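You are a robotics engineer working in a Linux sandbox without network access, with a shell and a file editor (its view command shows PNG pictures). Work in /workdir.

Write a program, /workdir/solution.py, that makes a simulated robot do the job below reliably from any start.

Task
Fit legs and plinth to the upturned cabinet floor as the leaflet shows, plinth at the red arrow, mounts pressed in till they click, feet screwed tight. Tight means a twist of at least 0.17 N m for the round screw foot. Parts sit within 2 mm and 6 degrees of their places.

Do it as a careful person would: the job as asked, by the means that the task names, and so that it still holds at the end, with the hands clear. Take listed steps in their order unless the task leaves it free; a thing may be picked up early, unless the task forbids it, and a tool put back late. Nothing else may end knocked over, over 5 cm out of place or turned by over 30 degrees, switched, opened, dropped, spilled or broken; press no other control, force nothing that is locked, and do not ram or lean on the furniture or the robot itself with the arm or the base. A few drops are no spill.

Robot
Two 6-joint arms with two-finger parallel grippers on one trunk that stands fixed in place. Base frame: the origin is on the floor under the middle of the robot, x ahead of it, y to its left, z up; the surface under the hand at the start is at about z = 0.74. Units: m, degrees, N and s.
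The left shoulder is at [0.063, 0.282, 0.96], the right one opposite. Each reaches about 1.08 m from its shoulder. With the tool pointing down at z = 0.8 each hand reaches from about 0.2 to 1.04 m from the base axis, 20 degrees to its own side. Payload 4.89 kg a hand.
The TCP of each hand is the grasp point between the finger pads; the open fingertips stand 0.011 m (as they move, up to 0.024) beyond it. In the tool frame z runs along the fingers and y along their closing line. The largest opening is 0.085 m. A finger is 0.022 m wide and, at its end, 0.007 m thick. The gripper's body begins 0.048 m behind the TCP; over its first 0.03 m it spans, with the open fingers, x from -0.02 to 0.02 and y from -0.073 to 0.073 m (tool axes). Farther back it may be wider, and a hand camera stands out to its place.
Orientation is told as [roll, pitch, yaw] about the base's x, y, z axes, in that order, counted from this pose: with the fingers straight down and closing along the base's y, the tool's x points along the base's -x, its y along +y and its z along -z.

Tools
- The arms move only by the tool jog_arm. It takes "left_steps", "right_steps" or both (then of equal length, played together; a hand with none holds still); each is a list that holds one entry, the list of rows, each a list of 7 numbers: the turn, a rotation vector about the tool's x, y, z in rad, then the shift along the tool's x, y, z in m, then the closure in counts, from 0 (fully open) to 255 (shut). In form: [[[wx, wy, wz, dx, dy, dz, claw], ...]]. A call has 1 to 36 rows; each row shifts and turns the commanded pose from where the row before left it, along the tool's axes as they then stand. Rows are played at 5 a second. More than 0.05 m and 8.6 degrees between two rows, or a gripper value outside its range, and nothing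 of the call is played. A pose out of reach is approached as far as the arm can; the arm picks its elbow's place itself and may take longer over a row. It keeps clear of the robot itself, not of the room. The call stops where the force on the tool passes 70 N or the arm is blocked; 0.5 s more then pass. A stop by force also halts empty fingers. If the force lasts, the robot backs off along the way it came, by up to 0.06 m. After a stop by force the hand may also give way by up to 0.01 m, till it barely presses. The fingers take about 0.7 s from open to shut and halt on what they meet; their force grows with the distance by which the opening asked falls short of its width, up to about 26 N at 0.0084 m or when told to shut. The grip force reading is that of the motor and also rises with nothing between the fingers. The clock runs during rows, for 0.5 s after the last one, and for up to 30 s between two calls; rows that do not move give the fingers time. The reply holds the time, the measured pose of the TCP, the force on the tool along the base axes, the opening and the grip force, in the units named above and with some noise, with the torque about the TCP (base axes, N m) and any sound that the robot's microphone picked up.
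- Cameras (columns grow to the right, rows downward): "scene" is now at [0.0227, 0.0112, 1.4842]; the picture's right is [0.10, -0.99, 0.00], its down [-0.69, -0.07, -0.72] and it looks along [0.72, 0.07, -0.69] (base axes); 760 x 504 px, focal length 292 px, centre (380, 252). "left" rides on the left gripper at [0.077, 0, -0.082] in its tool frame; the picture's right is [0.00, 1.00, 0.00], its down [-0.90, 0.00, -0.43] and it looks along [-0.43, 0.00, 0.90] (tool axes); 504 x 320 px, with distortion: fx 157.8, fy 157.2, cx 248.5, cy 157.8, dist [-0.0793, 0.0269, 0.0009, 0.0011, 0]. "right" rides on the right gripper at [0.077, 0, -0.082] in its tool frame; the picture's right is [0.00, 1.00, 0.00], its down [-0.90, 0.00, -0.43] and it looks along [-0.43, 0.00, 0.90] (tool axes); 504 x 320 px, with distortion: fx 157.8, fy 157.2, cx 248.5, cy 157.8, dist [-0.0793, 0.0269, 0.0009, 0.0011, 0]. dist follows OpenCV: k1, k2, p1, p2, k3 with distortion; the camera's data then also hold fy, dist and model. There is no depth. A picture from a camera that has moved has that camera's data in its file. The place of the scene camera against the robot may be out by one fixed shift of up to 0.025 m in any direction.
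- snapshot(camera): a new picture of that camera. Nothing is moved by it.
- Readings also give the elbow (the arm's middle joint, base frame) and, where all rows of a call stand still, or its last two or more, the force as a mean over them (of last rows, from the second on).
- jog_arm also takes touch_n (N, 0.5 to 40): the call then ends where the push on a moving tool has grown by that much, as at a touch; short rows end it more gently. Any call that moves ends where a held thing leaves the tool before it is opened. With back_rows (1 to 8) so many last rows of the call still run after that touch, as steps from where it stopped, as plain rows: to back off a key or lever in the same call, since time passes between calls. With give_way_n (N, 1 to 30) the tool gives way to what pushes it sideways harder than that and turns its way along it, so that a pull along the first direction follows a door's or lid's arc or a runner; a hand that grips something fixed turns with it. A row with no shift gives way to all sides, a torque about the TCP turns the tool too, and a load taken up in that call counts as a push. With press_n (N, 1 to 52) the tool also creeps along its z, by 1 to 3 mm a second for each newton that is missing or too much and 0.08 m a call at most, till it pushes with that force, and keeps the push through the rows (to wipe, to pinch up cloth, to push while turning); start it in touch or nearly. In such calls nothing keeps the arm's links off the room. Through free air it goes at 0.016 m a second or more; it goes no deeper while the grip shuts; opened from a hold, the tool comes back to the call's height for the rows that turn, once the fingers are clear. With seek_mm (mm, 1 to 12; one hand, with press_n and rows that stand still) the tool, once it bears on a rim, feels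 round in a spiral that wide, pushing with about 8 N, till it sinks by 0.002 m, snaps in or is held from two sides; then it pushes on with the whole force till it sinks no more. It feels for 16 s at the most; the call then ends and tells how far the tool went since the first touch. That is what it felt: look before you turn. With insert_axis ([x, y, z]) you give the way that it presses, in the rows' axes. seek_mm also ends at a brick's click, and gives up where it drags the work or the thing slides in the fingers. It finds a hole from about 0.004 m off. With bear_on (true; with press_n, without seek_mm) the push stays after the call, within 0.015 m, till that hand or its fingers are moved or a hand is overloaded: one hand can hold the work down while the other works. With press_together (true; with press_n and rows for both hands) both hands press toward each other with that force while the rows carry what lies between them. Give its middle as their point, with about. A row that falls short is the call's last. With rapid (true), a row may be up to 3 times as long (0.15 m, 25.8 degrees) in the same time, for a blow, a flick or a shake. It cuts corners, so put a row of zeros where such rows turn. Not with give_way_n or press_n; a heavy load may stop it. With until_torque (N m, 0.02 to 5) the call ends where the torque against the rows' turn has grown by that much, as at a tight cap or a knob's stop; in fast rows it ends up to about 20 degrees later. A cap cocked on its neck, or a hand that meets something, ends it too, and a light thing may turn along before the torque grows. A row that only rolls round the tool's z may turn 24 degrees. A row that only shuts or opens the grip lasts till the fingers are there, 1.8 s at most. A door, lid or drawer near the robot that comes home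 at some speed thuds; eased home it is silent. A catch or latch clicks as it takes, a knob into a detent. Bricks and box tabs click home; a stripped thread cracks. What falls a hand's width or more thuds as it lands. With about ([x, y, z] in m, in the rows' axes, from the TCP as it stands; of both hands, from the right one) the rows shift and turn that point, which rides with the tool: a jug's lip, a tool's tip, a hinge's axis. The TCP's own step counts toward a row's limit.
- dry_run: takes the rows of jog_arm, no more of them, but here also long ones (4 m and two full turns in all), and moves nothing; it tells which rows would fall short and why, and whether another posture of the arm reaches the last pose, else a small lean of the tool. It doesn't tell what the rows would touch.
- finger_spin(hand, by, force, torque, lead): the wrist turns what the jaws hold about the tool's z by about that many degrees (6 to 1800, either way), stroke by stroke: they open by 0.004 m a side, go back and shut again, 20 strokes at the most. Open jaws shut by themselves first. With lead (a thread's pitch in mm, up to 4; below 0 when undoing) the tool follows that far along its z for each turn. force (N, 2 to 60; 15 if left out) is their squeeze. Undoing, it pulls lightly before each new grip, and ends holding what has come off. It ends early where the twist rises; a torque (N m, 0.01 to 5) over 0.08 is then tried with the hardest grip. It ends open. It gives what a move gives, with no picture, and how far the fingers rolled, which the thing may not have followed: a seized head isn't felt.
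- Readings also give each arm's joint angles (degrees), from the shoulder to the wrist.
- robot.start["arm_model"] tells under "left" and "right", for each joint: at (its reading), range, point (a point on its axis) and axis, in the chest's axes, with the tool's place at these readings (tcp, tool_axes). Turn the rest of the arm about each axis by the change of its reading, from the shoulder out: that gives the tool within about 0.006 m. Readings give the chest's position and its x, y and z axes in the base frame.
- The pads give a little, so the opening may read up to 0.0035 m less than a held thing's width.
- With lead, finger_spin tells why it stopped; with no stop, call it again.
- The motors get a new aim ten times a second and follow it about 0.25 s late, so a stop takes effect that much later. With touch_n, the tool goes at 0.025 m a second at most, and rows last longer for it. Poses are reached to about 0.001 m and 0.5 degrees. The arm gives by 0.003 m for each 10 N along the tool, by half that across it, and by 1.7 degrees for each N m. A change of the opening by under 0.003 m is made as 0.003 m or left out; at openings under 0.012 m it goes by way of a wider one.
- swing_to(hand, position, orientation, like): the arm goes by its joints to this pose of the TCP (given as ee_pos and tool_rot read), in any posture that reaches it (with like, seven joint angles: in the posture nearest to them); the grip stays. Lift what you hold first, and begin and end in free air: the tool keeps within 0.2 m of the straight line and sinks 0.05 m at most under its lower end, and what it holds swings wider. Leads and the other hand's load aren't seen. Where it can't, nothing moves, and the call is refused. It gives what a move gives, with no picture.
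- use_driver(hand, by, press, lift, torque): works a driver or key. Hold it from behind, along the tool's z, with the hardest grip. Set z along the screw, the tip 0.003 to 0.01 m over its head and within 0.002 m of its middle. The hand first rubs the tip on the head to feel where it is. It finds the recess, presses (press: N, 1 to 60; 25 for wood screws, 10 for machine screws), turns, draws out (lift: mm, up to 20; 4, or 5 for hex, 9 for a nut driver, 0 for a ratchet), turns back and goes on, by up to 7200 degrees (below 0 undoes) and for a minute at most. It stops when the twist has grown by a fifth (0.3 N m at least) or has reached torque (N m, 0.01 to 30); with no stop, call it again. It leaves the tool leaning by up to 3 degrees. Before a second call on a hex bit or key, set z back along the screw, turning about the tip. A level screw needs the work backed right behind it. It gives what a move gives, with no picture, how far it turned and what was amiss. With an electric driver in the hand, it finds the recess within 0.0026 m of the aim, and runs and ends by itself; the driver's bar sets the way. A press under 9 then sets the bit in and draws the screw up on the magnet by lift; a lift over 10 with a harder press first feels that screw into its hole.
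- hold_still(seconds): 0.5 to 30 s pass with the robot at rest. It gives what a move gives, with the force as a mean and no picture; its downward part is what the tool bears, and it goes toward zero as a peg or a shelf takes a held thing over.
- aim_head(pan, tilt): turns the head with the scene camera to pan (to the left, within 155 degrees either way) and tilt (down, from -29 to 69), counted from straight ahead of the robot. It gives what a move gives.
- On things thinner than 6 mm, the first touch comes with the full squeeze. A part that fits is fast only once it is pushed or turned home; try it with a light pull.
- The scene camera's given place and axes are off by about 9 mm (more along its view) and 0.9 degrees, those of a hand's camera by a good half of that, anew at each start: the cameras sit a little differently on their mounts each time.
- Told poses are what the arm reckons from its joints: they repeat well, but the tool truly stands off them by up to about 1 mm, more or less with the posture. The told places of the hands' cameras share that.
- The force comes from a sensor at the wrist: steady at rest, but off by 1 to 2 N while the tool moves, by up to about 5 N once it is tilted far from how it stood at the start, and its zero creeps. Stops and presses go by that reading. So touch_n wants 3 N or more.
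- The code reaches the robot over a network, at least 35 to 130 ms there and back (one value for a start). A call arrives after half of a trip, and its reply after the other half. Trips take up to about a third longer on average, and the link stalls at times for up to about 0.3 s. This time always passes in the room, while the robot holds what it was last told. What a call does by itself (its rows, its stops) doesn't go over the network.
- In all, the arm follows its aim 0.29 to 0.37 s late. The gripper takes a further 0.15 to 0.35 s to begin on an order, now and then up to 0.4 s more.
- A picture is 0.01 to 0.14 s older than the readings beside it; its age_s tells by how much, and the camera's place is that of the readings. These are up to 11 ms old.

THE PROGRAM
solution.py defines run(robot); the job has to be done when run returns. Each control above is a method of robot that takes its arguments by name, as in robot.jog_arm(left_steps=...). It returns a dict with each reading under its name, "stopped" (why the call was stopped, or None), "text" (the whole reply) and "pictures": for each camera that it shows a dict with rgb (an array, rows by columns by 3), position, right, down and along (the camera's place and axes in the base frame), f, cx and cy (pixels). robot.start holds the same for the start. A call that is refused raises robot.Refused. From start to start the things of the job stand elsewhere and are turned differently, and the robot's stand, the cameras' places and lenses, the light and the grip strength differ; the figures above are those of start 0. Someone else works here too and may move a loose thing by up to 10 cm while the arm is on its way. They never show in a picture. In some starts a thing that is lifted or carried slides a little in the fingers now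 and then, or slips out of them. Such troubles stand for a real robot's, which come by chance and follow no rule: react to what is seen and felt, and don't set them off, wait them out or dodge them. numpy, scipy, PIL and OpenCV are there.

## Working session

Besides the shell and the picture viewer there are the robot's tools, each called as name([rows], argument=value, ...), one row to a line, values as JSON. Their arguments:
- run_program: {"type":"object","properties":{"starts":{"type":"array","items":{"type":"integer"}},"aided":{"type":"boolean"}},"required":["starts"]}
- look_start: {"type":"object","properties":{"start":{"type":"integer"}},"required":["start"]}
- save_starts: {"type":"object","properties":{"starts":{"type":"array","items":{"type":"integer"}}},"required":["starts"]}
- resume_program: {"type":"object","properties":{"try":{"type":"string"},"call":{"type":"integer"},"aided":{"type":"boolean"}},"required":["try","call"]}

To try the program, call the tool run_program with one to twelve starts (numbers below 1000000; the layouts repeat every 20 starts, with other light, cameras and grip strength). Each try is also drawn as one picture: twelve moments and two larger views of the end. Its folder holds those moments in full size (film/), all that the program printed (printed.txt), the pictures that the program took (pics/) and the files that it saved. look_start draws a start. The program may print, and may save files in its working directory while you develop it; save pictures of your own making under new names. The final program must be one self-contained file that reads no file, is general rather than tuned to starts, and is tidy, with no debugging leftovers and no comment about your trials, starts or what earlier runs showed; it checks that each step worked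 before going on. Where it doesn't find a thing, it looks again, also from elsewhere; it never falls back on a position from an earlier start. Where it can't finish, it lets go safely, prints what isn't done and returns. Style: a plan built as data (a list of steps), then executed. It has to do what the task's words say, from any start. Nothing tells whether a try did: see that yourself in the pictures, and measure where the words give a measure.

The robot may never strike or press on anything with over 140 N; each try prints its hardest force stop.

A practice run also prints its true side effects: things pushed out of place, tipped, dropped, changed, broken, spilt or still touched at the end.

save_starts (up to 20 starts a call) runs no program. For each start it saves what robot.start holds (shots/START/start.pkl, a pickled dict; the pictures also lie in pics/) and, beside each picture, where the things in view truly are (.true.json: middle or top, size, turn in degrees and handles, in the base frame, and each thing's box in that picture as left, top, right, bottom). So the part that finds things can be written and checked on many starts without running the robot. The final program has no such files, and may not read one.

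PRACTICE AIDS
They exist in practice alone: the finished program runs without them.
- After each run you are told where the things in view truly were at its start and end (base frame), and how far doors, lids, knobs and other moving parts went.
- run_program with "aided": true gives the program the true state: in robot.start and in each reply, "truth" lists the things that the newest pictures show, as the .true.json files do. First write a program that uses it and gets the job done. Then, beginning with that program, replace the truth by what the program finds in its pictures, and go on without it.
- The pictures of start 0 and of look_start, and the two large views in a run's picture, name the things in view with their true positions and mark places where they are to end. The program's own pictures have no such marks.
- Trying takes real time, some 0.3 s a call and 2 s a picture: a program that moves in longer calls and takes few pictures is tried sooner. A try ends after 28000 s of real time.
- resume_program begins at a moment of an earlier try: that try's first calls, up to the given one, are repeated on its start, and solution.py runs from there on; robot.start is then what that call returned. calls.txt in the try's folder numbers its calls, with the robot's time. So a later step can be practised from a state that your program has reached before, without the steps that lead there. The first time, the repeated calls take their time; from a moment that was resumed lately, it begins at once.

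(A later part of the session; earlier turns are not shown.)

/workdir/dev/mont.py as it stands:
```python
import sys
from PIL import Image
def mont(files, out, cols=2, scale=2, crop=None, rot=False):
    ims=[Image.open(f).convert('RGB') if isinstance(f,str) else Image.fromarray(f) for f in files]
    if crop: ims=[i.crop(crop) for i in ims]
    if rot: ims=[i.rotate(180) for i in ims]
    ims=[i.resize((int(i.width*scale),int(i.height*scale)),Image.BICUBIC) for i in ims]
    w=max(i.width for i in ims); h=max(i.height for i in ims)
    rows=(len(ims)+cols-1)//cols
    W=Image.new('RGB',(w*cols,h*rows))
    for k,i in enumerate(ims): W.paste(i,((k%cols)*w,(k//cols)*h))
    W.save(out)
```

run_program(starts=[104,105,106,107,108,109,110,111,112,113,114,115], aided=true)

```text
start 104: the program ran to its end; ended at 62 s after 47 calls; force stops 0; side effects: none; picture: runs/006_start104/film.png
truly, at the start (base frame, m): upturned cabinet floor middle [0.748, -0.025, 0.75], turned -95.0 degrees; square black leg middle [0.725, 0.194, 0.79], turned -90.0 degrees; square black leg middle [0.715, -0.224, 0.79], turned -90.0 degrees; square black leg middle [0.946, 0.414, 0.757], turned 110.0 degrees; square black leg middle [0.715, -0.292, 0.79], turned -90.0 degrees; orange plinth catch middle [0.581, 0.204, 0.756], turned -84.0 degrees; orange plinth catch middle [0.615, -0.253, 0.757], turned -90.0 degrees; green plinth middle [0.817, -0.344, 0.798], turned -90.0 degrees; silver plinth vent middle [0.88, 0.314, 0.772], turned 157.0 degrees; grey leg mount middle [0.674, 0.367, 0.767], turned -89.0 degrees; grey leg mount middle [0.571, 0.278, 0.763], turned 127.0 degrees; grey leg mount middle [0.605, -0.305, 0.767], turned 12.0 degrees; grey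 leg mount middle [0.652, -0.457, 0.768], turned 24.0 degrees; round screw foot middle [0.772, 0.397, 0.767], turned 172.0 degrees; round screw foot middle [0.754, 0.287, 0.767], turned 146.0 degrees; round screw foot middle [0.714, -0.37, 0.768], turned -90.0 degrees
truly, at the end (base frame, m): upturned cabinet floor middle [0.748, -0.025, 0.75], turned -95.0 degrees; square black leg middle [0.725, 0.194, 0.79], turned -90.0 degrees; square black leg middle [0.715, -0.224, 0.79], turned -90.0 degrees; square black leg middle [0.946, 0.414, 0.757], turned 110.0 degrees; square black leg middle [0.715, -0.292, 0.79], turned -90.0 degrees; orange plinth catch middle [0.581, 0.204, 0.756], turned -84.0 degrees; orange plinth catch middle [0.615, -0.253, 0.757], turned -90.0 degrees; green plinth middle [0.817, -0.344, 0.798], turned -90.0 degrees; silver plinth vent middle [0.88, 0.314, 0.772], turned 157.0 degrees; grey leg mount middle [0.674, 0.367, 0.767], turned -89.0 degrees; grey leg mount middle [0.571, 0.278, 0.763], turned 127.0 degrees; grey leg mount middle [0.605, -0.305, 0.767], turned 12.0 degrees; grey leg mount middle [0.652, -0.457, 0.768], turned 24.0 degrees; round screw foot middle [0.772, 0.397, 0.767], turned 172.0 degrees; round screw foot middle [0.754, 0.287, 0.767], turned 146.0 degrees; round screw foot middle [0.714, -0.37, 0.768], turned -90.0 degrees
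wall 1798290638.8433633 1798290750.6482117

start 105: the program ran to its end; ended at 58 s after 47 calls; force stops 0; side effects: none; picture: runs/006_start105/film.png
truly, at the start (base frame, m): upturned cabinet floor middle [0.734, 0.028, 0.75], turned -89.0 degrees; square black leg middle [0.682, 0.272, 0.789], turned 148.0 degrees; square black leg middle [0.721, -0.168, 0.79], turned -89.0 degrees; square black leg middle [0.934, 0.497, 0.757], turned 176.0 degrees; square black leg middle [0.759, -0.233, 0.79], turned -68.0 degrees; orange plinth catch middle [0.602, 0.277, 0.757], turned -71.0 degrees; orange plinth catch middle [0.621, -0.199, 0.757], turned -89.0 degrees; green plinth middle [0.825, -0.287, 0.798], turned -89.0 degrees; silver plinth vent middle [0.876, 0.353, 0.772], turned -42.0 degrees; grey leg mount middle [0.586, 0.482, 0.763], turned 72.0 degrees; grey leg mount middle [0.582, 0.371, 0.763], turned 162.0 degrees; grey leg mount middle [0.624, -0.299, 0.768], turned -89.0 degrees; grey leg mount middle [0.625, -0.393, 0.768], turned -89.0 degrees; round screw foot middle [0.682, 0.46, 0.767], turned 149.0 degrees; round screw foot middle [0.761, 0.241, 0.767], turned -150.0 degrees; round screw foot middle [0.693, -0.252, 0.767], turned 175.0 degrees
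truly, at the end (base frame, m): upturned cabinet floor middle [0.734, 0.028, 0.75], turned -89.0 degrees; square black leg middle [0.682, 0.272, 0.789], turned 148.0 degrees; square black leg middle [0.721, -0.168, 0.79], turned -89.0 degrees; square black leg middle [0.934, 0.497, 0.757], turned 176.0 degrees; square black leg middle [0.759, -0.233, 0.79], turned -68.0 degrees; orange plinth catch middle [0.602, 0.277, 0.757], turned -71.0 degrees; orange plinth catch middle [0.621, -0.199, 0.757], turned -89.0 degrees; green plinth middle [0.825, -0.287, 0.798], turned -89.0 degrees; silver plinth vent middle [0.876, 0.353, 0.772], turned -42.0 degrees; grey leg mount middle [0.586, 0.482, 0.763], turned 72.0 degrees; grey leg mount middle [0.582, 0.371, 0.763], turned 162.0 degrees; grey leg mount middle [0.624, -0.299, 0.768], turned -89.0 degrees; grey leg mount middle [0.625, -0.393, 0.768], turned -89.0 degrees; round screw foot middle [0.682, 0.46, 0.767], turned 149.0 degrees; round screw foot middle [0.761, 0.241, 0.767], turned -150.0 degrees; round screw foot middle [0.693, -0.252, 0.767], turned 175.0 degrees
wall 1798290636.5632005 1798290744.041547

start 106: the program ran to its end; ended at 62 s after 47 calls; force stops 0; side effects: none; picture: runs/006_start106/film.png
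truly, at the start (base frame, m): upturned cabinet floor middle [0.735, 0.13, 0.75], turned -90.0 degrees; square black leg middle [0.725, 0.344, 0.79], turned -90.0 degrees; square black leg middle [0.725, -0.066, 0.79], turned -177.0 degrees; square black leg middle [0.822, 0.496, 0.789], turned 151.0 degrees; square black leg middle [0.694, -0.13, 0.79], turned -87.0 degrees; orange plinth catch middle [0.625, 0.35, 0.757], turned -90.0 degrees; orange plinth catch middle [0.593, -0.097, 0.757], turned -87.0 degrees; green plinth middle [0.799, -0.176, 0.798], turned -87.0 degrees; silver plinth vent middle [0.871, 0.401, 0.773], turned 38.0 degrees; grey leg mount middle [0.599, 0.604, 0.758], turned -176.0 degrees; grey leg mount middle [0.573, 0.448, 0.763], turned -179.0 degrees; grey leg mount middle [0.6, -0.197, 0.768], turned -87.0 degrees; grey leg mount middle [0.605, -0.291, 0.768], turned -87.0 degrees; round screw foot middle [0.725, 0.538, 0.768], turned -90.0 degrees; round screw foot middle [0.697, 0.44, 0.767], turned -4.0 degrees; round screw foot middle [0.698, -0.208, 0.768], turned -87.0 degrees
truly, at the end (base frame, m): upturned cabinet floor middle [0.735, 0.13, 0.75], turned -90.0 degrees; square black leg middle [0.725, 0.344, 0.79], turned -90.0 degrees; square black leg middle [0.725, -0.066, 0.79], turned -177.0 degrees; square black leg middle [0.822, 0.496, 0.789], turned 151.0 degrees; square black leg middle [0.694, -0.13, 0.79], turned -87.0 degrees; orange plinth catch middle [0.625, 0.35, 0.757], turned -90.0 degrees; orange plinth catch middle [0.593, -0.097, 0.757], turned -87.0 degrees; green plinth middle [0.799, -0.176, 0.798], turned -87.0 degrees; silver plinth vent middle [0.871, 0.401, 0.773], turned 38.0 degrees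; grey leg mount middle [0.599, 0.604, 0.758], turned -176.0 degrees; grey leg mount middle [0.573, 0.448, 0.763], turned -179.0 degrees; grey leg mount middle [0.6, -0.197, 0.768], turned -87.0 degrees; grey leg mount middle [0.605, -0.291, 0.768], turned -87.0 degrees; round screw foot middle [0.725, 0.538, 0.768], turned -90.0 degrees; round screw foot middle [0.697, 0.44, 0.767], turned -4.0 degrees; round screw foot middle [0.698, -0.208, 0.768], turned -87.0 degrees
wall 1798290765.662236 1798290861.8529346

start 107: the program ran to its end; ended at 62 s after 47 calls; force stops 0; side effects: none; picture: runs/006_start107/film.png
truly, at the start (base frame, m): upturned cabinet floor middle [0.735, -0.02, 0.75], turned -90.0 degrees; square black leg middle [0.68, 0.215, 0.789], turned -71.0 degrees; square black leg middle [0.735, -0.213, 0.79], turned -94.0 degrees; square black leg middle [0.775, 0.321, 0.789], turned 14.0 degrees; square black leg middle [0.731, -0.281, 0.79], turned -94.0 degrees; orange plinth catch middle [0.572, 0.211, 0.754], turned -69.0 degrees; orange plinth catch middle [0.606, -0.289, 0.757], turned 81.0 degrees; green plinth middle [0.83, -0.339, 0.798], turned -94.0 degrees; silver plinth vent middle [0.895, 0.299, 0.751], turned -95.0 degrees; grey leg mount middle [0.572, 0.416, 0.762], turned 53.0 degrees; grey leg mount middle [0.569, 0.302, 0.763], turned -156.0 degrees; grey leg mount middle [0.63, -0.356, 0.768], turned 94.0 degrees; grey leg mount middle [0.647, -0.456, 0.767], turned -116.0 degrees; round screw foot middle [0.694, 0.419, 0.767], turned -72.0 degrees; round screw foot middle [0.695, 0.323, 0.767], turned 25.0 degrees; round screw foot middle [0.726, -0.358, 0.768], turned -94.0 degrees
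truly, at the end (base frame, m): upturned cabinet floor middle [0.735, -0.02, 0.75], turned -90.0 degrees; square black leg middle [0.68, 0.215, 0.789], turned -71.0 degrees; square black leg middle [0.735, -0.213, 0.79], turned -94.0 degrees; square black leg middle [0.775, 0.321, 0.789], turned 14.0 degrees; square black leg middle [0.731, -0.281, 0.79], turned -94.0 degrees; orange plinth catch middle [0.572, 0.211, 0.754], turned -69.0 degrees; orange plinth catch middle [0.606, -0.289, 0.757], turned 81.0 degrees; green plinth middle [0.83, -0.339, 0.798], turned -94.0 degrees; silver plinth vent middle [0.895, 0.299, 0.751], turned -95.0 degrees; grey leg mount middle [0.572, 0.416, 0.762], turned 53.0 degrees; grey leg mount middle [0.569, 0.302, 0.763], turned -156.0 degrees; grey leg mount middle [0.63, -0.356, 0.768], turned 94.0 degrees; grey leg mount middle [0.647, -0.456, 0.767], turned -116.0 degrees; round screw foot middle [0.694, 0.419, 0.767], turned -72.0 degrees; round screw foot middle [0.695, 0.323, 0.767], turned 25.0 degrees; round screw foot middle [0.726, -0.358, 0.768], turned -94.0 degrees
wall 1798290689.0807526 1798290810.5989933

start 108: the program ran to its end; ended at 62 s after 47 calls; force stops 0; side effects: none; picture: runs/006_start108/film.png
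truly, at the start (base frame, m): upturned cabinet floor middle [0.788, -0.036, 0.75], turned -90.0 degrees; square black leg middle [0.775, 0.194, 0.79], turned -90.0 degrees; square black leg middle [0.767, -0.22, 0.79], turned -90.0 degrees; square black leg middle [1.014, 0.378, 0.757], turned -12.0 degrees; square black leg middle [0.767, -0.288, 0.79], turned -90.0 degrees; orange plinth catch middle [0.675, 0.2, 0.757], turned -90.0 degrees; orange plinth catch middle [0.667, -0.25, 0.757], turned -90.0 degrees; green plinth middle [0.869, -0.341, 0.798], turned -90.0 degrees; silver plinth vent middle [0.873, 0.25, 0.774], turned -90.0 degrees; grey leg mount middle [0.619, 0.384, 0.758], turned -85.0 degrees; grey leg mount middle [0.614, 0.282, 0.758], turned 1.0 degrees; grey leg mount middle [0.669, -0.35, 0.768], turned -90.0 degrees; grey leg mount middle [0.668, -0.444, 0.768], turned -90.0 degrees; round screw foot middle [0.753, 0.448, 0.758], turned 127.0 degrees; round screw foot middle [0.782, 0.35, 0.767], turned -78.0 degrees; round screw foot middle [0.807, -0.363, 0.767], turned -104.0 degrees
truly, at the end (base frame, m): upturned cabinet floor middle [0.788, -0.036, 0.75], turned -90.0 degrees; square black leg middle [0.775, 0.194, 0.79], turned -90.0 degrees; square black leg middle [0.767, -0.22, 0.79], turned -90.0 degrees; square black leg middle [1.014, 0.378, 0.757], turned -12.0 degrees; square black leg middle [0.767, -0.288, 0.79], turned -90.0 degrees; orange plinth catch middle [0.675, 0.2, 0.757], turned -90.0 degrees; orange plinth catch middle [0.667, -0.25, 0.757], turned -90.0 degrees; green plinth middle [0.869, -0.341, 0.798], turned -90.0 degrees; silver plinth vent middle [0.873, 0.25, 0.774], turned -90.0 degrees; grey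 leg mount middle [0.619, 0.384, 0.758], turned -85.0 degrees; grey leg mount middle [0.614, 0.282, 0.758], turned 1.0 degrees; grey leg mount middle [0.669, -0.35, 0.768], turned -90.0 degrees; grey leg mount middle [0.668, -0.444, 0.768], turned -90.0 degrees; round screw foot middle [0.753, 0.448, 0.758], turned 127.0 degrees; round screw foot middle [0.782, 0.35, 0.767], turned -78.0 degrees; round screw foot middle [0.807, -0.363, 0.767], turned -104.0 degrees
wall 1798290637.8450074 1798290749.3048542

start 109: the program ran to its end; ended at 59 s after 47 calls; force stops 0; side effects: none; picture: runs/006_start109/film.png
truly, at the start (base frame, m): upturned cabinet floor middle [0.786, -0.029, 0.75], turned -90.0 degrees; square black leg middle [0.775, 0.194, 0.79], turned -90.0 degrees; square black leg middle [0.737, -0.219, 0.79], turned -87.0 degrees; square black leg middle [1.003, 0.333, 0.757], turned -10.0 degrees; square black leg middle [0.782, -0.294, 0.789], turned 104.0 degrees; orange plinth catch middle [0.675, 0.2, 0.757], turned -90.0 degrees; orange plinth catch middle [0.639, -0.255, 0.757], turned -87.0 degrees; green plinth middle [0.847, -0.332, 0.798], turned -87.0 degrees; silver plinth vent middle [0.873, 0.25, 0.774], turned -90.0 degrees; grey leg mount middle [0.622, 0.4, 0.758], turned -88.0 degrees; grey leg mount middle [0.604, 0.329, 0.763], turned -91.0 degrees; grey leg mount middle [0.647, -0.355, 0.768], turned -87.0 degrees; grey leg mount middle [0.653, -0.448, 0.768], turned -87.0 degrees; round screw foot middle [0.807, 0.448, 0.757], turned -30.0 degrees; round screw foot middle [0.808, 0.307, 0.767], turned -7.0 degrees; round screw foot middle [0.746, -0.365, 0.768], turned -87.0 degrees
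truly, at the end (base frame, m): upturned cabinet floor middle [0.786, -0.029, 0.75], turned -90.0 degrees; square black leg middle [0.775, 0.194, 0.79], turned -90.0 degrees; square black leg middle [0.737, -0.219, 0.79], turned -87.0 degrees; square black leg middle [1.003, 0.333, 0.757], turned -10.0 degrees; square black leg middle [0.782, -0.294, 0.789], turned 104.0 degrees; orange plinth catch middle [0.675, 0.2, 0.757], turned -90.0 degrees; orange plinth catch middle [0.639, -0.255, 0.757], turned -87.0 degrees; green plinth middle [0.847, -0.332, 0.798], turned -87.0 degrees; silver plinth vent middle [0.873, 0.25, 0.774], turned -90.0 degrees; grey leg mount middle [0.622, 0.4, 0.758], turned -88.0 degrees; grey leg mount middle [0.604, 0.329, 0.763], turned -91.0 degrees; grey leg mount middle [0.647, -0.355, 0.768], turned -87.0 degrees; grey leg mount middle [0.653, -0.448, 0.768], turned -87.0 degrees; round screw foot middle [0.807, 0.448, 0.757], turned -30.0 degrees; round screw foot middle [0.808, 0.307, 0.767], turned -7.0 degrees; round screw foot middle [0.746, -0.365, 0.768], turned -87.0 degrees
wall 1798290637.6328437 1798290744.643774

start 110: the program ran to its end; ended at 58 s after 47 calls; force stops 0; side effects: none; picture: runs/006_start110/film.png
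truly, at the start (base frame, m): upturned cabinet floor middle [0.835, 0.03, 0.75], turned -90.0 degrees; square black leg middle [0.764, 0.244, 0.789], turned -46.0 degrees; square black leg middle [0.88, -0.153, 0.789], turned 108.0 degrees; square black leg middle [0.915, 0.39, 0.789], turned 1.0 degrees; square black leg middle [0.868, -0.233, 0.79], turned 125.0 degrees; orange plinth catch middle [0.677, 0.246, 0.755], turned 16.0 degrees; orange plinth catch middle [0.727, -0.203, 0.757], turned -88.0 degrees; green plinth middle [0.933, -0.285, 0.798], turned -88.0 degrees; silver plinth vent middle [0.94, 0.301, 0.774], turned -21.0 degrees; grey leg mount middle [0.72, 0.438, 0.768], turned -89.0 degrees; grey leg mount middle [0.722, 0.346, 0.768], turned -89.0 degrees; grey leg mount middle [0.733, -0.303, 0.768], turned -88.0 degrees; grey leg mount middle [0.762, -0.441, 0.763], turned 27.0 degrees; round screw foot middle [0.82, 0.499, 0.757], turned -121.0 degrees; round screw foot middle [0.792, 0.351, 0.767], turned 110.0 degrees; round screw foot middle [0.859, -0.318, 0.767], turned -65.0 degrees
truly, at the end (base frame, m): upturned cabinet floor middle [0.835, 0.03, 0.75], turned -90.0 degrees; square black leg middle [0.764, 0.244, 0.789], turned -46.0 degrees; square black leg middle [0.88, -0.153, 0.789], turned 108.0 degrees; square black leg middle [0.915, 0.39, 0.789], turned 1.0 degrees; square black leg middle [0.868, -0.233, 0.79], turned 125.0 degrees; orange plinth catch middle [0.677, 0.246, 0.755], turned 16.0 degrees; orange plinth catch middle [0.727, -0.203, 0.757], turned -88.0 degrees; green plinth middle [0.933, -0.285, 0.798], turned -88.0 degrees; silver plinth vent middle [0.94, 0.301, 0.774], turned -21.0 degrees; grey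 leg mount middle [0.72, 0.438, 0.768], turned -89.0 degrees; grey leg mount middle [0.722, 0.346, 0.768], turned -89.0 degrees; grey leg mount middle [0.733, -0.303, 0.768], turned -88.0 degrees; grey leg mount middle [0.762, -0.441, 0.763], turned 27.0 degrees; round screw foot middle [0.82, 0.499, 0.757], turned -121.0 degrees; round screw foot middle [0.792, 0.351, 0.767], turned 110.0 degrees; round screw foot middle [0.859, -0.318, 0.767], turned -65.0 degrees
wall 1798290753.8811631 1798290848.6379983

start 111: the program ran to its end; ended at 58 s after 47 calls; force stops 0; side effects: none; picture: runs/006_start111/film.png
truly, at the start (base frame, m): upturned cabinet floor middle [0.74, -0.064, 0.75], turned 179.0 degrees; square black leg middle [0.723, 0.163, 0.789], turned -83.0 degrees; square black leg middle [0.748, -0.266, 0.79], turned -85.0 degrees; square black leg middle [0.895, 0.469, 0.757], turned -8.0 degrees; square black leg middle [0.803, -0.36, 0.789], turned -13.0 degrees; orange plinth catch middle [0.629, 0.168, 0.754], turned 0.0 degrees; orange plinth catch middle [0.651, -0.305, 0.757], turned -85.0 degrees; green plinth middle [0.86, -0.377, 0.798], turned -85.0 degrees; silver plinth vent middle [0.91, 0.241, 0.774], turned -106.0 degrees; grey leg mount middle [0.633, 0.331, 0.762], turned -52.0 degrees; grey leg mount middle [0.717, 0.251, 0.767], turned 80.0 degrees; grey leg mount middle [0.643, -0.401, 0.768], turned 171.0 degrees; grey leg mount middle [0.669, -0.498, 0.768], turned -85.0 degrees; round screw foot middle [0.808, 0.315, 0.767], turned 71.0 degrees; round screw foot middle [0.826, 0.234, 0.767], turned 52.0 degrees; round screw foot middle [0.728, -0.414, 0.767], turned -59.0 degrees
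truly, at the end (base frame, m): upturned cabinet floor middle [0.74, -0.064, 0.75], turned 179.0 degrees; square black leg middle [0.723, 0.163, 0.789], turned -83.0 degrees; square black leg middle [0.748, -0.266, 0.79], turned -85.0 degrees; square black leg middle [0.895, 0.469, 0.757], turned -8.0 degrees; square black leg middle [0.803, -0.36, 0.789], turned -13.0 degrees; orange plinth catch middle [0.629, 0.168, 0.754], turned 0.0 degrees; orange plinth catch middle [0.651, -0.305, 0.757], turned -85.0 degrees; green plinth middle [0.86, -0.377, 0.798], turned -85.0 degrees; silver plinth vent middle [0.91, 0.241, 0.774], turned -106.0 degrees; grey leg mount middle [0.633, 0.331, 0.762], turned -52.0 degrees; grey leg mount middle [0.717, 0.251, 0.767], turned 80.0 degrees; grey leg mount middle [0.643, -0.401, 0.768], turned 171.0 degrees; grey leg mount middle [0.669, -0.498, 0.768], turned -85.0 degrees; round screw foot middle [0.808, 0.315, 0.767], turned 71.0 degrees; round screw foot middle [0.826, 0.234, 0.767], turned 52.0 degrees; round screw foot middle [0.728, -0.414, 0.767], turned -59.0 degrees
wall 1798290682.8563676 1798290801.864237

start 112: the program ran to its end; ended at 59 s after 45 calls; force stops 0; side effects: none; picture: runs/006_start112/film.png
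truly, at the start (base frame, m): upturned cabinet floor middle [0.882, -0.033, 0.75], turned -90.0 degrees; square black leg middle [0.913, 0.203, 0.789], turned -1.0 degrees; square black leg middle [0.911, -0.23, 0.79], turned -165.0 degrees; square black leg middle [1.106, 0.339, 0.757], turned 160.0 degrees; square black leg middle [0.842, -0.256, 0.79], turned -10.0 degrees; orange plinth catch middle [0.736, 0.191, 0.757], turned 78.0 degrees; orange plinth catch middle [0.775, -0.245, 0.757], turned -90.0 degrees; green plinth middle [0.977, -0.335, 0.798], turned -90.0 degrees; silver plinth vent middle [0.973, 0.25, 0.774], turned -90.0 degrees; grey leg mount middle [0.727, 0.384, 0.762], turned -121.0 degrees; grey leg mount middle [0.729, 0.272, 0.762], turned 111.0 degrees; grey leg mount middle [0.777, -0.345, 0.768], turned -90.0 degrees; grey leg mount middle [0.814, -0.458, 0.768], turned 31.0 degrees; round screw foot middle [0.932, 0.361, 0.767], turned 70.0 degrees; round screw foot middle [0.84, 0.32, 0.767], turned -2.0 degrees; round screw foot middle [0.885, -0.331, 0.767], turned 75.0 degrees
truly, at the end (base frame, m): upturned cabinet floor middle [0.882, -0.033, 0.75], turned -90.0 degrees; square black leg middle [0.913, 0.203, 0.789], turned -1.0 degrees; square black leg middle [0.911, -0.23, 0.79], turned -165.0 degrees; square black leg middle [1.106, 0.339, 0.757], turned 160.0 degrees; square black leg middle [0.842, -0.256, 0.79], turned -10.0 degrees; orange plinth catch middle [0.736, 0.191, 0.757], turned 78.0 degrees; orange plinth catch middle [0.775, -0.245, 0.757], turned -90.0 degrees; green plinth middle [0.977, -0.335, 0.798], turned -90.0 degrees; silver plinth vent middle [0.973, 0.25, 0.774], turned -90.0 degrees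; grey leg mount middle [0.727, 0.384, 0.762], turned -121.0 degrees; grey leg mount middle [0.729, 0.272, 0.762], turned 111.0 degrees; grey leg mount middle [0.777, -0.345, 0.768], turned -90.0 degrees; grey leg mount middle [0.814, -0.458, 0.768], turned 31.0 degrees; round screw foot middle [0.932, 0.361, 0.767], turned 70.0 degrees; round screw foot middle [0.84, 0.32, 0.767], turned -2.0 degrees; round screw foot middle [0.885, -0.331, 0.767], turned 75.0 degrees
unreachable cal [np.float64(0.9380000000000005), np.float64(-0.043999999999999484), 0.76] -20 10
wall 1798290688.441344 1798290808.5769618

start 113: the program ran to its end; ended at 60 s after 47 calls; force stops 0; side effects: none; picture: runs/006_start113/film.png
truly, at the start (base frame, m): upturned cabinet floor middle [0.69, 0.026, 0.75], turned -92.0 degrees; square black leg middle [0.683, 0.282, 0.79], turned 33.0 degrees; square black leg middle [0.656, -0.175, 0.79], turned -7.0 degrees; square black leg middle [0.925, 0.434, 0.757], turned -157.0 degrees; square black leg middle [0.688, -0.238, 0.79], turned -92.0 degrees; orange plinth catch middle [0.575, 0.25, 0.757], turned -90.0 degrees; orange plinth catch middle [0.59, -0.196, 0.757], turned -92.0 degrees; green plinth middle [0.789, -0.294, 0.798], turned -92.0 degrees; silver plinth vent middle [0.828, 0.315, 0.772], turned 176.0 degrees; grey leg mount middle [0.566, 0.488, 0.763], turned 19.0 degrees; grey leg mount middle [0.522, 0.343, 0.758], turned 86.0 degrees; grey leg mount middle [0.588, -0.296, 0.768], turned -92.0 degrees; grey leg mount middle [0.54, -0.443, 0.758], turned -31.0 degrees; round screw foot middle [0.671, 0.492, 0.762], turned -29.0 degrees; round screw foot middle [0.707, 0.361, 0.767],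 turned -132.0 degrees; round screw foot middle [0.685, -0.316, 0.768], turned -92.0 degrees
truly, at the end (base frame, m): upturned cabinet floor middle [0.69, 0.026, 0.75], turned -92.0 degrees; square black leg middle [0.683, 0.282, 0.79], turned 33.0 degrees; square black leg middle [0.656, -0.175, 0.79], turned -7.0 degrees; square black leg middle [0.925, 0.434, 0.757], turned -157.0 degrees; square black leg middle [0.688, -0.238, 0.79], turned -92.0 degrees; orange plinth catch middle [0.575, 0.25, 0.757], turned -90.0 degrees; orange plinth catch middle [0.59, -0.196, 0.757], turned -92.0 degrees; green plinth middle [0.789, -0.294, 0.798], turned -92.0 degrees; silver plinth vent middle [0.828, 0.315, 0.772], turned 176.0 degrees; grey leg mount middle [0.566, 0.488, 0.763], turned 19.0 degrees; grey leg mount middle [0.522, 0.343, 0.758], turned 86.0 degrees; grey leg mount middle [0.588, -0.296, 0.768], turned -92.0 degrees; grey leg mount middle [0.54, -0.443, 0.758], turned -31.0 degrees; round screw foot middle [0.671, 0.492, 0.762], turned -29.0 degrees; round screw foot middle [0.707, 0.361, 0.767], turned -132.0 degrees; round screw foot middle [0.685, -0.316, 0.768], turned -92.0 degrees
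wall 1798290766.952736 1798290860.573719

start 114: the program ran to its end; ended at 57 s after 47 calls; force stops 0; side effects: none; picture: runs/006_start114/film.png
truly, at the start (base frame, m): upturned cabinet floor middle [0.668, 0.126, 0.75], turned -94.0 degrees; square black leg middle [0.681, 0.342, 0.79], turned -91.0 degrees; square black leg middle [0.687, -0.077, 0.79], turned -88.0 degrees; square black leg middle [0.753, 0.498, 0.789], turned 163.0 degrees; square black leg middle [0.689, -0.145, 0.79], turned -88.0 degrees; orange plinth catch middle [0.581, 0.349, 0.757], turned -91.0 degrees; orange plinth catch middle [0.588, -0.11, 0.757], turned -88.0 degrees; green plinth middle [0.793, -0.194, 0.798], turned -88.0 degrees; silver plinth vent middle [0.779, 0.397, 0.774], turned -91.0 degrees; grey leg mount middle [0.597, 0.583, 0.763], turned 144.0 degrees; grey leg mount middle [0.567, 0.48, 0.768], turned 75.0 degrees; grey leg mount middle [0.551, -0.211, 0.762], turned -38.0 degrees; grey leg mount middle [0.525, -0.304, 0.763], turned 109.0 degrees; round screw foot middle [0.683, 0.536, 0.768], turned -91.0 degrees; round screw foot middle [0.682, 0.442, 0.768], turned -91.0 degrees; round screw foot middle [0.691, -0.223, 0.768], turned -88.0 degrees
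truly, at the end (base frame, m): upturned cabinet floor middle [0.668, 0.126, 0.75], turned -94.0 degrees; square black leg middle [0.681, 0.342, 0.79], turned -91.0 degrees; square black leg middle [0.687, -0.077, 0.79], turned -88.0 degrees; square black leg middle [0.753, 0.498, 0.789], turned 163.0 degrees; square black leg middle [0.689, -0.145, 0.79], turned -88.0 degrees; orange plinth catch middle [0.581, 0.349, 0.757], turned -91.0 degrees; orange plinth catch middle [0.588, -0.11, 0.757], turned -88.0 degrees; green plinth middle [0.793, -0.194, 0.798], turned -88.0 degrees; silver plinth vent middle [0.779, 0.397, 0.774], turned -91.0 degrees; grey leg mount middle [0.597, 0.583, 0.763], turned 144.0 degrees; grey leg mount middle [0.567, 0.48, 0.768], turned 75.0 degrees; grey leg mount middle [0.551, -0.211, 0.762], turned -38.0 degrees; grey leg mount middle [0.525, -0.304, 0.763], turned 109.0 degrees; round screw foot middle [0.683, 0.536, 0.768], turned -91.0 degrees; round screw foot middle [0.682, 0.442, 0.768], turned -91.0 degrees; round screw foot middle [0.691, -0.223, 0.768], turned -88.0 degrees
wall 1798290755.4990985 1798290844.8237712

start 115: the program ran to its end; ended at 60 s after 47 calls; force stops 0; side effects: none; picture: runs/006_start115/film.png
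truly, at the start (base frame, m): upturned cabinet floor middle [0.685, 0.13, 0.75], turned -90.0 degrees; square black leg middle [0.622, 0.373, 0.789], turned -79.0 degrees; square black leg middle [0.699, -0.073, 0.79], turned -94.0 degrees; square black leg middle [0.771, 0.548, 0.79], turned -90.0 degrees; square black leg middle [0.695, -0.14, 0.79], turned -94.0 degrees; orange plinth catch middle [0.522, 0.349, 0.754], turned -108.0 degrees; orange plinth catch middle [0.597, -0.096, 0.757], turned -94.0 degrees; green plinth middle [0.794, -0.199, 0.798], turned -94.0 degrees; silver plinth vent middle [0.773, 0.4, 0.774], turned -90.0 degrees; grey leg mount middle [0.519, 0.531, 0.761], turned 67.0 degrees; grey leg mount middle [0.511, 0.425, 0.758], turned -48.0 degrees; grey leg mount middle [0.593, -0.196, 0.768], turned -94.0 degrees; grey leg mount middle [0.624, -0.289, 0.767], turned 103.0 degrees; round screw foot middle [0.826, 0.464, 0.758], turned 96.0 degrees; round screw foot middle [0.701, 0.409, 0.767], turned 101.0 degrees; round screw foot middle [0.69, -0.218, 0.768], turned -94.0 degrees
truly, at the end (base frame, m): upturned cabinet floor middle [0.685, 0.13, 0.75], turned -90.0 degrees; square black leg middle [0.622, 0.373, 0.789], turned -79.0 degrees; square black leg middle [0.699, -0.073, 0.79], turned -94.0 degrees; square black leg middle [0.771, 0.548, 0.79], turned -90.0 degrees; square black leg middle [0.695, -0.14, 0.79], turned -94.0 degrees; orange plinth catch middle [0.522, 0.349, 0.754], turned -108.0 degrees; orange plinth catch middle [0.597, -0.096, 0.757], turned -94.0 degrees; green plinth middle [0.794, -0.199, 0.798], turned -94.0 degrees; silver plinth vent middle [0.773, 0.4, 0.774], turned -90.0 degrees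; grey leg mount middle [0.519, 0.531, 0.761], turned 67.0 degrees; grey leg mount middle [0.511, 0.425, 0.758], turned -48.0 degrees; grey leg mount middle [0.593, -0.196, 0.768], turned -94.0 degrees; grey leg mount middle [0.624, -0.289, 0.767], turned 103.0 degrees; round screw foot middle [0.826, 0.464, 0.758], turned 96.0 degrees; round screw foot middle [0.701, 0.409, 0.767], turned 101.0 degrees; round screw foot middle [0.69, -0.218, 0.768], turned -94.0 degrees
wall 1798290676.75143 1798290803.040477
```

run_program(starts=[116,117,118,119], aided=true)

```text
start 116: the program ran to its end; ended at 65 s after 47 calls; force stops 0; side effects: none; picture: runs/007_start116/film.png
truly, at the start (base frame, m): upturned cabinet floor middle [0.785, -0.02, 0.75], turned -90.0 degrees; square black leg middle [0.825, 0.219, 0.789], turned -120.0 degrees; square black leg middle [0.752, -0.221, 0.79], turned -93.0 degrees; square black leg middle [0.845, 0.348, 0.789], turned -132.0 degrees; square black leg middle [0.748, -0.289, 0.79], turned -93.0 degrees; orange plinth catch middle [0.675, 0.2, 0.757], turned -90.0 degrees; orange plinth catch middle [0.65, -0.245, 0.757], turned -93.0 degrees; green plinth middle [0.848, -0.327, 0.798], turned -93.0 degrees; silver plinth vent middle [0.961, 0.294, 0.751], turned 96.0 degrees; grey leg mount middle [0.637, 0.411, 0.762], turned -44.0 degrees; grey leg mount middle [0.677, 0.298, 0.768], turned -90.0 degrees; grey leg mount middle [0.647, -0.345, 0.768], turned -93.0 degrees; grey leg mount middle [0.68, -0.429, 0.767], turned 90.0 degrees; round screw foot middle [0.747, 0.416, 0.767], turned -50.0 degrees; round screw foot middle [0.776, 0.326, 0.767], turned -79.0 degrees; round screw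 foot middle [0.771, -0.366, 0.768], turned -81.0 degrees
truly, at the end (base frame, m): upturned cabinet floor middle [0.785, -0.02, 0.75], turned -90.0 degrees; square black leg middle [0.825, 0.219, 0.789], turned -120.0 degrees; square black leg middle [0.752, -0.221, 0.79], turned -93.0 degrees; square black leg middle [0.845, 0.348, 0.789], turned -132.0 degrees; square black leg middle [0.748, -0.289, 0.79], turned -93.0 degrees; orange plinth catch middle [0.675, 0.2, 0.757], turned -90.0 degrees; orange plinth catch middle [0.65, -0.245, 0.757], turned -93.0 degrees; green plinth middle [0.848, -0.327, 0.798], turned -93.0 degrees; silver plinth vent middle [0.961, 0.294, 0.751], turned 96.0 degrees; grey leg mount middle [0.637, 0.411, 0.762], turned -44.0 degrees; grey leg mount middle [0.677, 0.298, 0.768], turned -90.0 degrees; grey leg mount middle [0.647, -0.345, 0.768], turned -93.0 degrees; grey leg mount middle [0.68, -0.429, 0.767], turned 90.0 degrees; round screw foot middle [0.747, 0.416, 0.767], turned -50.0 degrees; round screw foot middle [0.776, 0.326, 0.767], turned -79.0 degrees; round screw foot middle [0.771, -0.366, 0.768], turned -81.0 degrees
wall 1798290917.5131402 1798291011.720569

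start 117: the program ran to its end; ended at 57 s after 47 calls; force stops 0; side effects: none; picture: runs/007_start117/film.png
truly, at the start (base frame, m): upturned cabinet floor middle [0.768, 0.02, 0.75], turned -86.0 degrees; square black leg middle [0.813, 0.272, 0.789], turned -92.0 degrees; square black leg middle [0.773, -0.178, 0.79], turned -92.0 degrees; square black leg middle [1.02, 0.392, 0.757], turned -48.0 degrees; square black leg middle [0.771, -0.246, 0.79], turned -92.0 degrees; orange plinth catch middle [0.755, 0.296, 0.757], turned 175.0 degrees; orange plinth catch middle [0.672, -0.204, 0.757], turned -92.0 degrees; green plinth middle [0.872, -0.301, 0.798], turned -92.0 degrees; silver plinth vent middle [0.873, 0.3, 0.774], turned -90.0 degrees; grey leg mount middle [0.714, 0.477, 0.763], turned 89.0 degrees; grey leg mount middle [0.623, 0.334, 0.758], turned -91.0 degrees; grey leg mount middle [0.671, -0.304, 0.768], turned -92.0 degrees; grey leg mount middle [0.667, -0.398, 0.768], turned -92.0 degrees; round screw foot middle [0.803, 0.438, 0.767], turned 5.0 degrees; round screw foot middle [0.9, 0.438, 0.767], turned -130.0 degrees; round screw foot middle [0.768, -0.323, 0.768], turned -92.0 degrees
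truly, at the end (base frame, m): upturned cabinet floor middle [0.768, 0.02, 0.75], turned -86.0 degrees; square black leg middle [0.813, 0.272, 0.789], turned -92.0 degrees; square black leg middle [0.773, -0.178, 0.79], turned -92.0 degrees; square black leg middle [1.02, 0.392, 0.757], turned -48.0 degrees; square black leg middle [0.771, -0.246, 0.79], turned -92.0 degrees; orange plinth catch middle [0.755, 0.296, 0.757], turned 175.0 degrees; orange plinth catch middle [0.672, -0.204, 0.757], turned -92.0 degrees; green plinth middle [0.872, -0.301, 0.798], turned -92.0 degrees; silver plinth vent middle [0.873, 0.3, 0.774], turned -90.0 degrees; grey leg mount middle [0.714, 0.477, 0.763], turned 89.0 degrees; grey leg mount middle [0.623, 0.334, 0.758], turned -91.0 degrees; grey leg mount middle [0.671, -0.304, 0.768], turned -92.0 degrees; grey leg mount middle [0.667, -0.398, 0.768], turned -92.0 degrees; round screw foot middle [0.803, 0.438, 0.767], turned 5.0 degrees; round screw foot middle [0.9, 0.438, 0.767], turned -130.0 degrees; round screw foot middle [0.768, -0.323, 0.768], turned -92.0 degrees
wall 1798290916.7793882 1798291003.2623985

start 118: the program ran to its end; ended at 60 s after 47 calls; force stops 0; side effects: none; picture: runs/007_start118/film.png
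truly, at the start (base frame, m): upturned cabinet floor middle [0.67, -0.072, 0.75], turned -93.0 degrees; square black leg middle [0.714, 0.153, 0.79], turned -70.0 degrees; square black leg middle [0.689, -0.268, 0.79], turned -91.0 degrees; square black leg middle [0.834, 0.318, 0.78], turned -50.0 degrees; square black leg middle [0.688, -0.336, 0.79], turned -91.0 degrees; orange plinth catch middle [0.556, 0.179, 0.757], turned -72.0 degrees; orange plinth catch middle [0.588, -0.297, 0.757], turned -91.0 degrees; green plinth middle [0.753, -0.399, 0.798], turned 86.0 degrees; silver plinth vent middle [0.773, 0.2, 0.774], turned -90.0 degrees; grey leg mount middle [0.577, 0.34, 0.768], turned -90.0 degrees; grey leg mount middle [0.577, 0.248, 0.768], turned -90.0 degrees; grey leg mount middle [0.569, -0.367, 0.767], turned 57.0 degrees; grey leg mount middle [0.552, -0.526, 0.762], turned -122.0 degrees; round screw foot middle [0.705, 0.356, 0.767], turned 151.0 degrees; round screw foot middle [0.648, 0.264, 0.768], turned 34.0 degrees; round screw foot middle [0.687, -0.414, 0.768], turned -91.0 degrees
truly, at the end (base frame, m): upturned cabinet floor middle [0.67, -0.072, 0.75], turned -93.0 degrees; square black leg middle [0.714, 0.153, 0.79], turned -70.0 degrees; square black leg middle [0.689, -0.268, 0.79], turned -91.0 degrees; square black leg middle [0.834, 0.318, 0.78], turned -50.0 degrees; square black leg middle [0.688, -0.336, 0.79], turned -91.0 degrees; orange plinth catch middle [0.556, 0.179, 0.757], turned -72.0 degrees; orange plinth catch middle [0.588, -0.297, 0.757], turned -91.0 degrees; green plinth middle [0.753, -0.399, 0.798], turned 86.0 degrees; silver plinth vent middle [0.773, 0.2, 0.774], turned -90.0 degrees;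 grey leg mount middle [0.577, 0.34, 0.768], turned -90.0 degrees; grey leg mount middle [0.577, 0.248, 0.768], turned -90.0 degrees; grey leg mount middle [0.569, -0.367, 0.767], turned 57.0 degrees; grey leg mount middle [0.552, -0.526, 0.762], turned -122.0 degrees; round screw foot middle [0.705, 0.356, 0.767], turned 151.0 degrees; round screw foot middle [0.648, 0.264, 0.768], turned 34.0 degrees; round screw foot middle [0.687, -0.414, 0.768], turned -91.0 degrees
wall 1798290918.689782 1798291005.2021909

start 119: the program ran to its end; ended at 63 s after 47 calls; force stops 0; side effects: none; picture: runs/007_start119/film.png
truly, at the start (base frame, m): upturned cabinet floor middle [0.881, 0.025, 0.75], turned -92.0 degrees; square black leg middle [0.875, 0.244, 0.79], turned -90.0 degrees; square black leg middle [0.875, -0.165, 0.79], turned -90.0 degrees; square black leg middle [0.938, 0.404, 0.789], turned -112.0 degrees; square black leg middle [0.923, -0.239, 0.789], turned 40.0 degrees; orange plinth catch middle [0.775, 0.25, 0.757], turned -90.0 degrees; orange plinth catch middle [0.775, -0.195, 0.757], turned -90.0 degrees; green plinth middle [0.977, -0.285, 0.798], turned -90.0 degrees; silver plinth vent middle [1.005, 0.296, 0.774], turned 154.0 degrees; grey leg mount middle [0.72, 0.488, 0.758], turned 31.0 degrees; grey leg mount middle [0.728, 0.332, 0.763], turned -109.0 degrees; grey leg mount middle [0.777, -0.295, 0.768], turned -90.0 degrees; grey leg mount middle [0.712, -0.399, 0.763], turned -88.0 degrees; round screw foot middle [1.078, 0.445, 0.758], turned -7.0 degrees; round screw foot middle [0.831, 0.477, 0.767], turned -69.0 degrees; round screw foot middle [0.847, -0.308, 0.767], turned 160.0 degrees
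truly, at the end (base frame, m): upturned cabinet floor middle [0.881, 0.025, 0.75], turned -92.0 degrees; square black leg middle [0.875, 0.244, 0.79], turned -90.0 degrees; square black leg middle [0.875, -0.165, 0.79], turned -90.0 degrees; square black leg middle [0.938, 0.404, 0.789], turned -112.0 degrees; square black leg middle [0.923, -0.239, 0.789], turned 40.0 degrees; orange plinth catch middle [0.775, 0.25, 0.757], turned -90.0 degrees; orange plinth catch middle [0.775, -0.195, 0.757], turned -90.0 degrees; green plinth middle [0.977, -0.285, 0.798], turned -90.0 degrees; silver plinth vent middle [1.005, 0.296, 0.774], turned 154.0 degrees; grey leg mount middle [0.72, 0.488, 0.758], turned 31.0 degrees; grey leg mount middle [0.728, 0.332, 0.763], turned -109.0 degrees; grey leg mount middle [0.777, -0.295, 0.768], turned -90.0 degrees; grey leg mount middle [0.712, -0.399, 0.763], turned -88.0 degrees; round screw foot middle [1.078, 0.445, 0.758], turned -7.0 degrees; round screw foot middle [0.831, 0.477, 0.767], turned -69.0 degrees; round screw foot middle [0.847, -0.308, 0.767], turned 160.0 degrees
wall 1798290919.3150485 1798291013.586679
```

```bash
cd /workdir; cat runs/006_start1??/printed.txt runs/007_start1??/printed.txt; df -h . | tail -1
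```

```text
wall 1798290638.8433633 1798290750.6482117
wall 1798290636.5632005 1798290744.041547
wall 1798290765.662236 1798290861.8529346
wall 1798290689.0807526 1798290810.5989933
wall 1798290637.8450074 1798290749.3048542
wall 1798290637.6328437 1798290744.643774
wall 1798290753.8811631 1798290848.6379983
wall 1798290682.8563676 1798290801.864237
unreachable cal [np.float64(0.9380000000000005), np.float64(-0.043999999999999484), 0.76] -20 10
wall 1798290688.441344 1798290808.5769618
wall 1798290766.952736 1798290860.573719
wall 1798290755.4990985 1798290844.8237712
wall 1798290676.75143 1798290803.040477
wall 1798290917.5131402 1798291011.720569
wall 1798290916.7793882 1798291003.2623985
wall 1798290918.689782 1798291005.2021909
wall 1798290919.3150485 1798291013.586679
/dev/vda        252G  2.0G   80G   3% /
```

```bash
cd /workdir; mkdir -p data; for d in runs/00[567]_start1??; do n=${d##*start}; cp $d/survey.pkl data/s$n.pkl; done; python3 -c "
import sys,pickle; sys.path.insert(0,'dev')
from mont import mont
ims=[]
for n,idx in ((113,[0,2,3,4]),(109,[1,3,13,14]),(111,[3,5,14,8])):
    S=pickle.load(open(f'data/s{n}.pkl','rb'))['shots']
    ims+=[S[i]['rgb'][:250][::-1,::-1].copy() for i in idx]
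mont(ims,'pics/a.png',3,1.2)
for n in range(100,120):
    T=pickle.load(open(f'data/s{n}.pkl','rb'))['truth']
    print(n,[(t['name'][:5],t['centre'],t['yaw'],t['tilt']) for t in T if ('foot' in t['name'] and t['tilt']>5)], [(t['name'][-8:],t['centre'],t['yaw'])+((t['size'],) if n==100 else ()) for t in T if 'leaflet' in t['name'] or 'board' in t['name']], len(T))
"
```

```text
100 [] [] 16
101 [] [] 16
102 [] [] 16
103 [] [] 16
104 [] [] 16
105 [] [] 16
106 [] [] 16
107 [] [] 16
108 [] [] 16
109 [('round', [0.807, 0.448, 0.757], -30.0, 52)] [] 16
110 [('round', [0.82, 0.499, 0.757], -121.0, 53)] [] 16
111 [] [] 16
112 [] [] 16
113 [('round', [0.671, 0.492, 0.762], -29.0, 73)] [] 16
114 [] [] 16
115 [] [] 16
116 [] [] 16
117 [] [] 16
118 [] [] 16
119 [('round', [1.078, 0.445, 0.758], -7.0, 180)] [] 16
```

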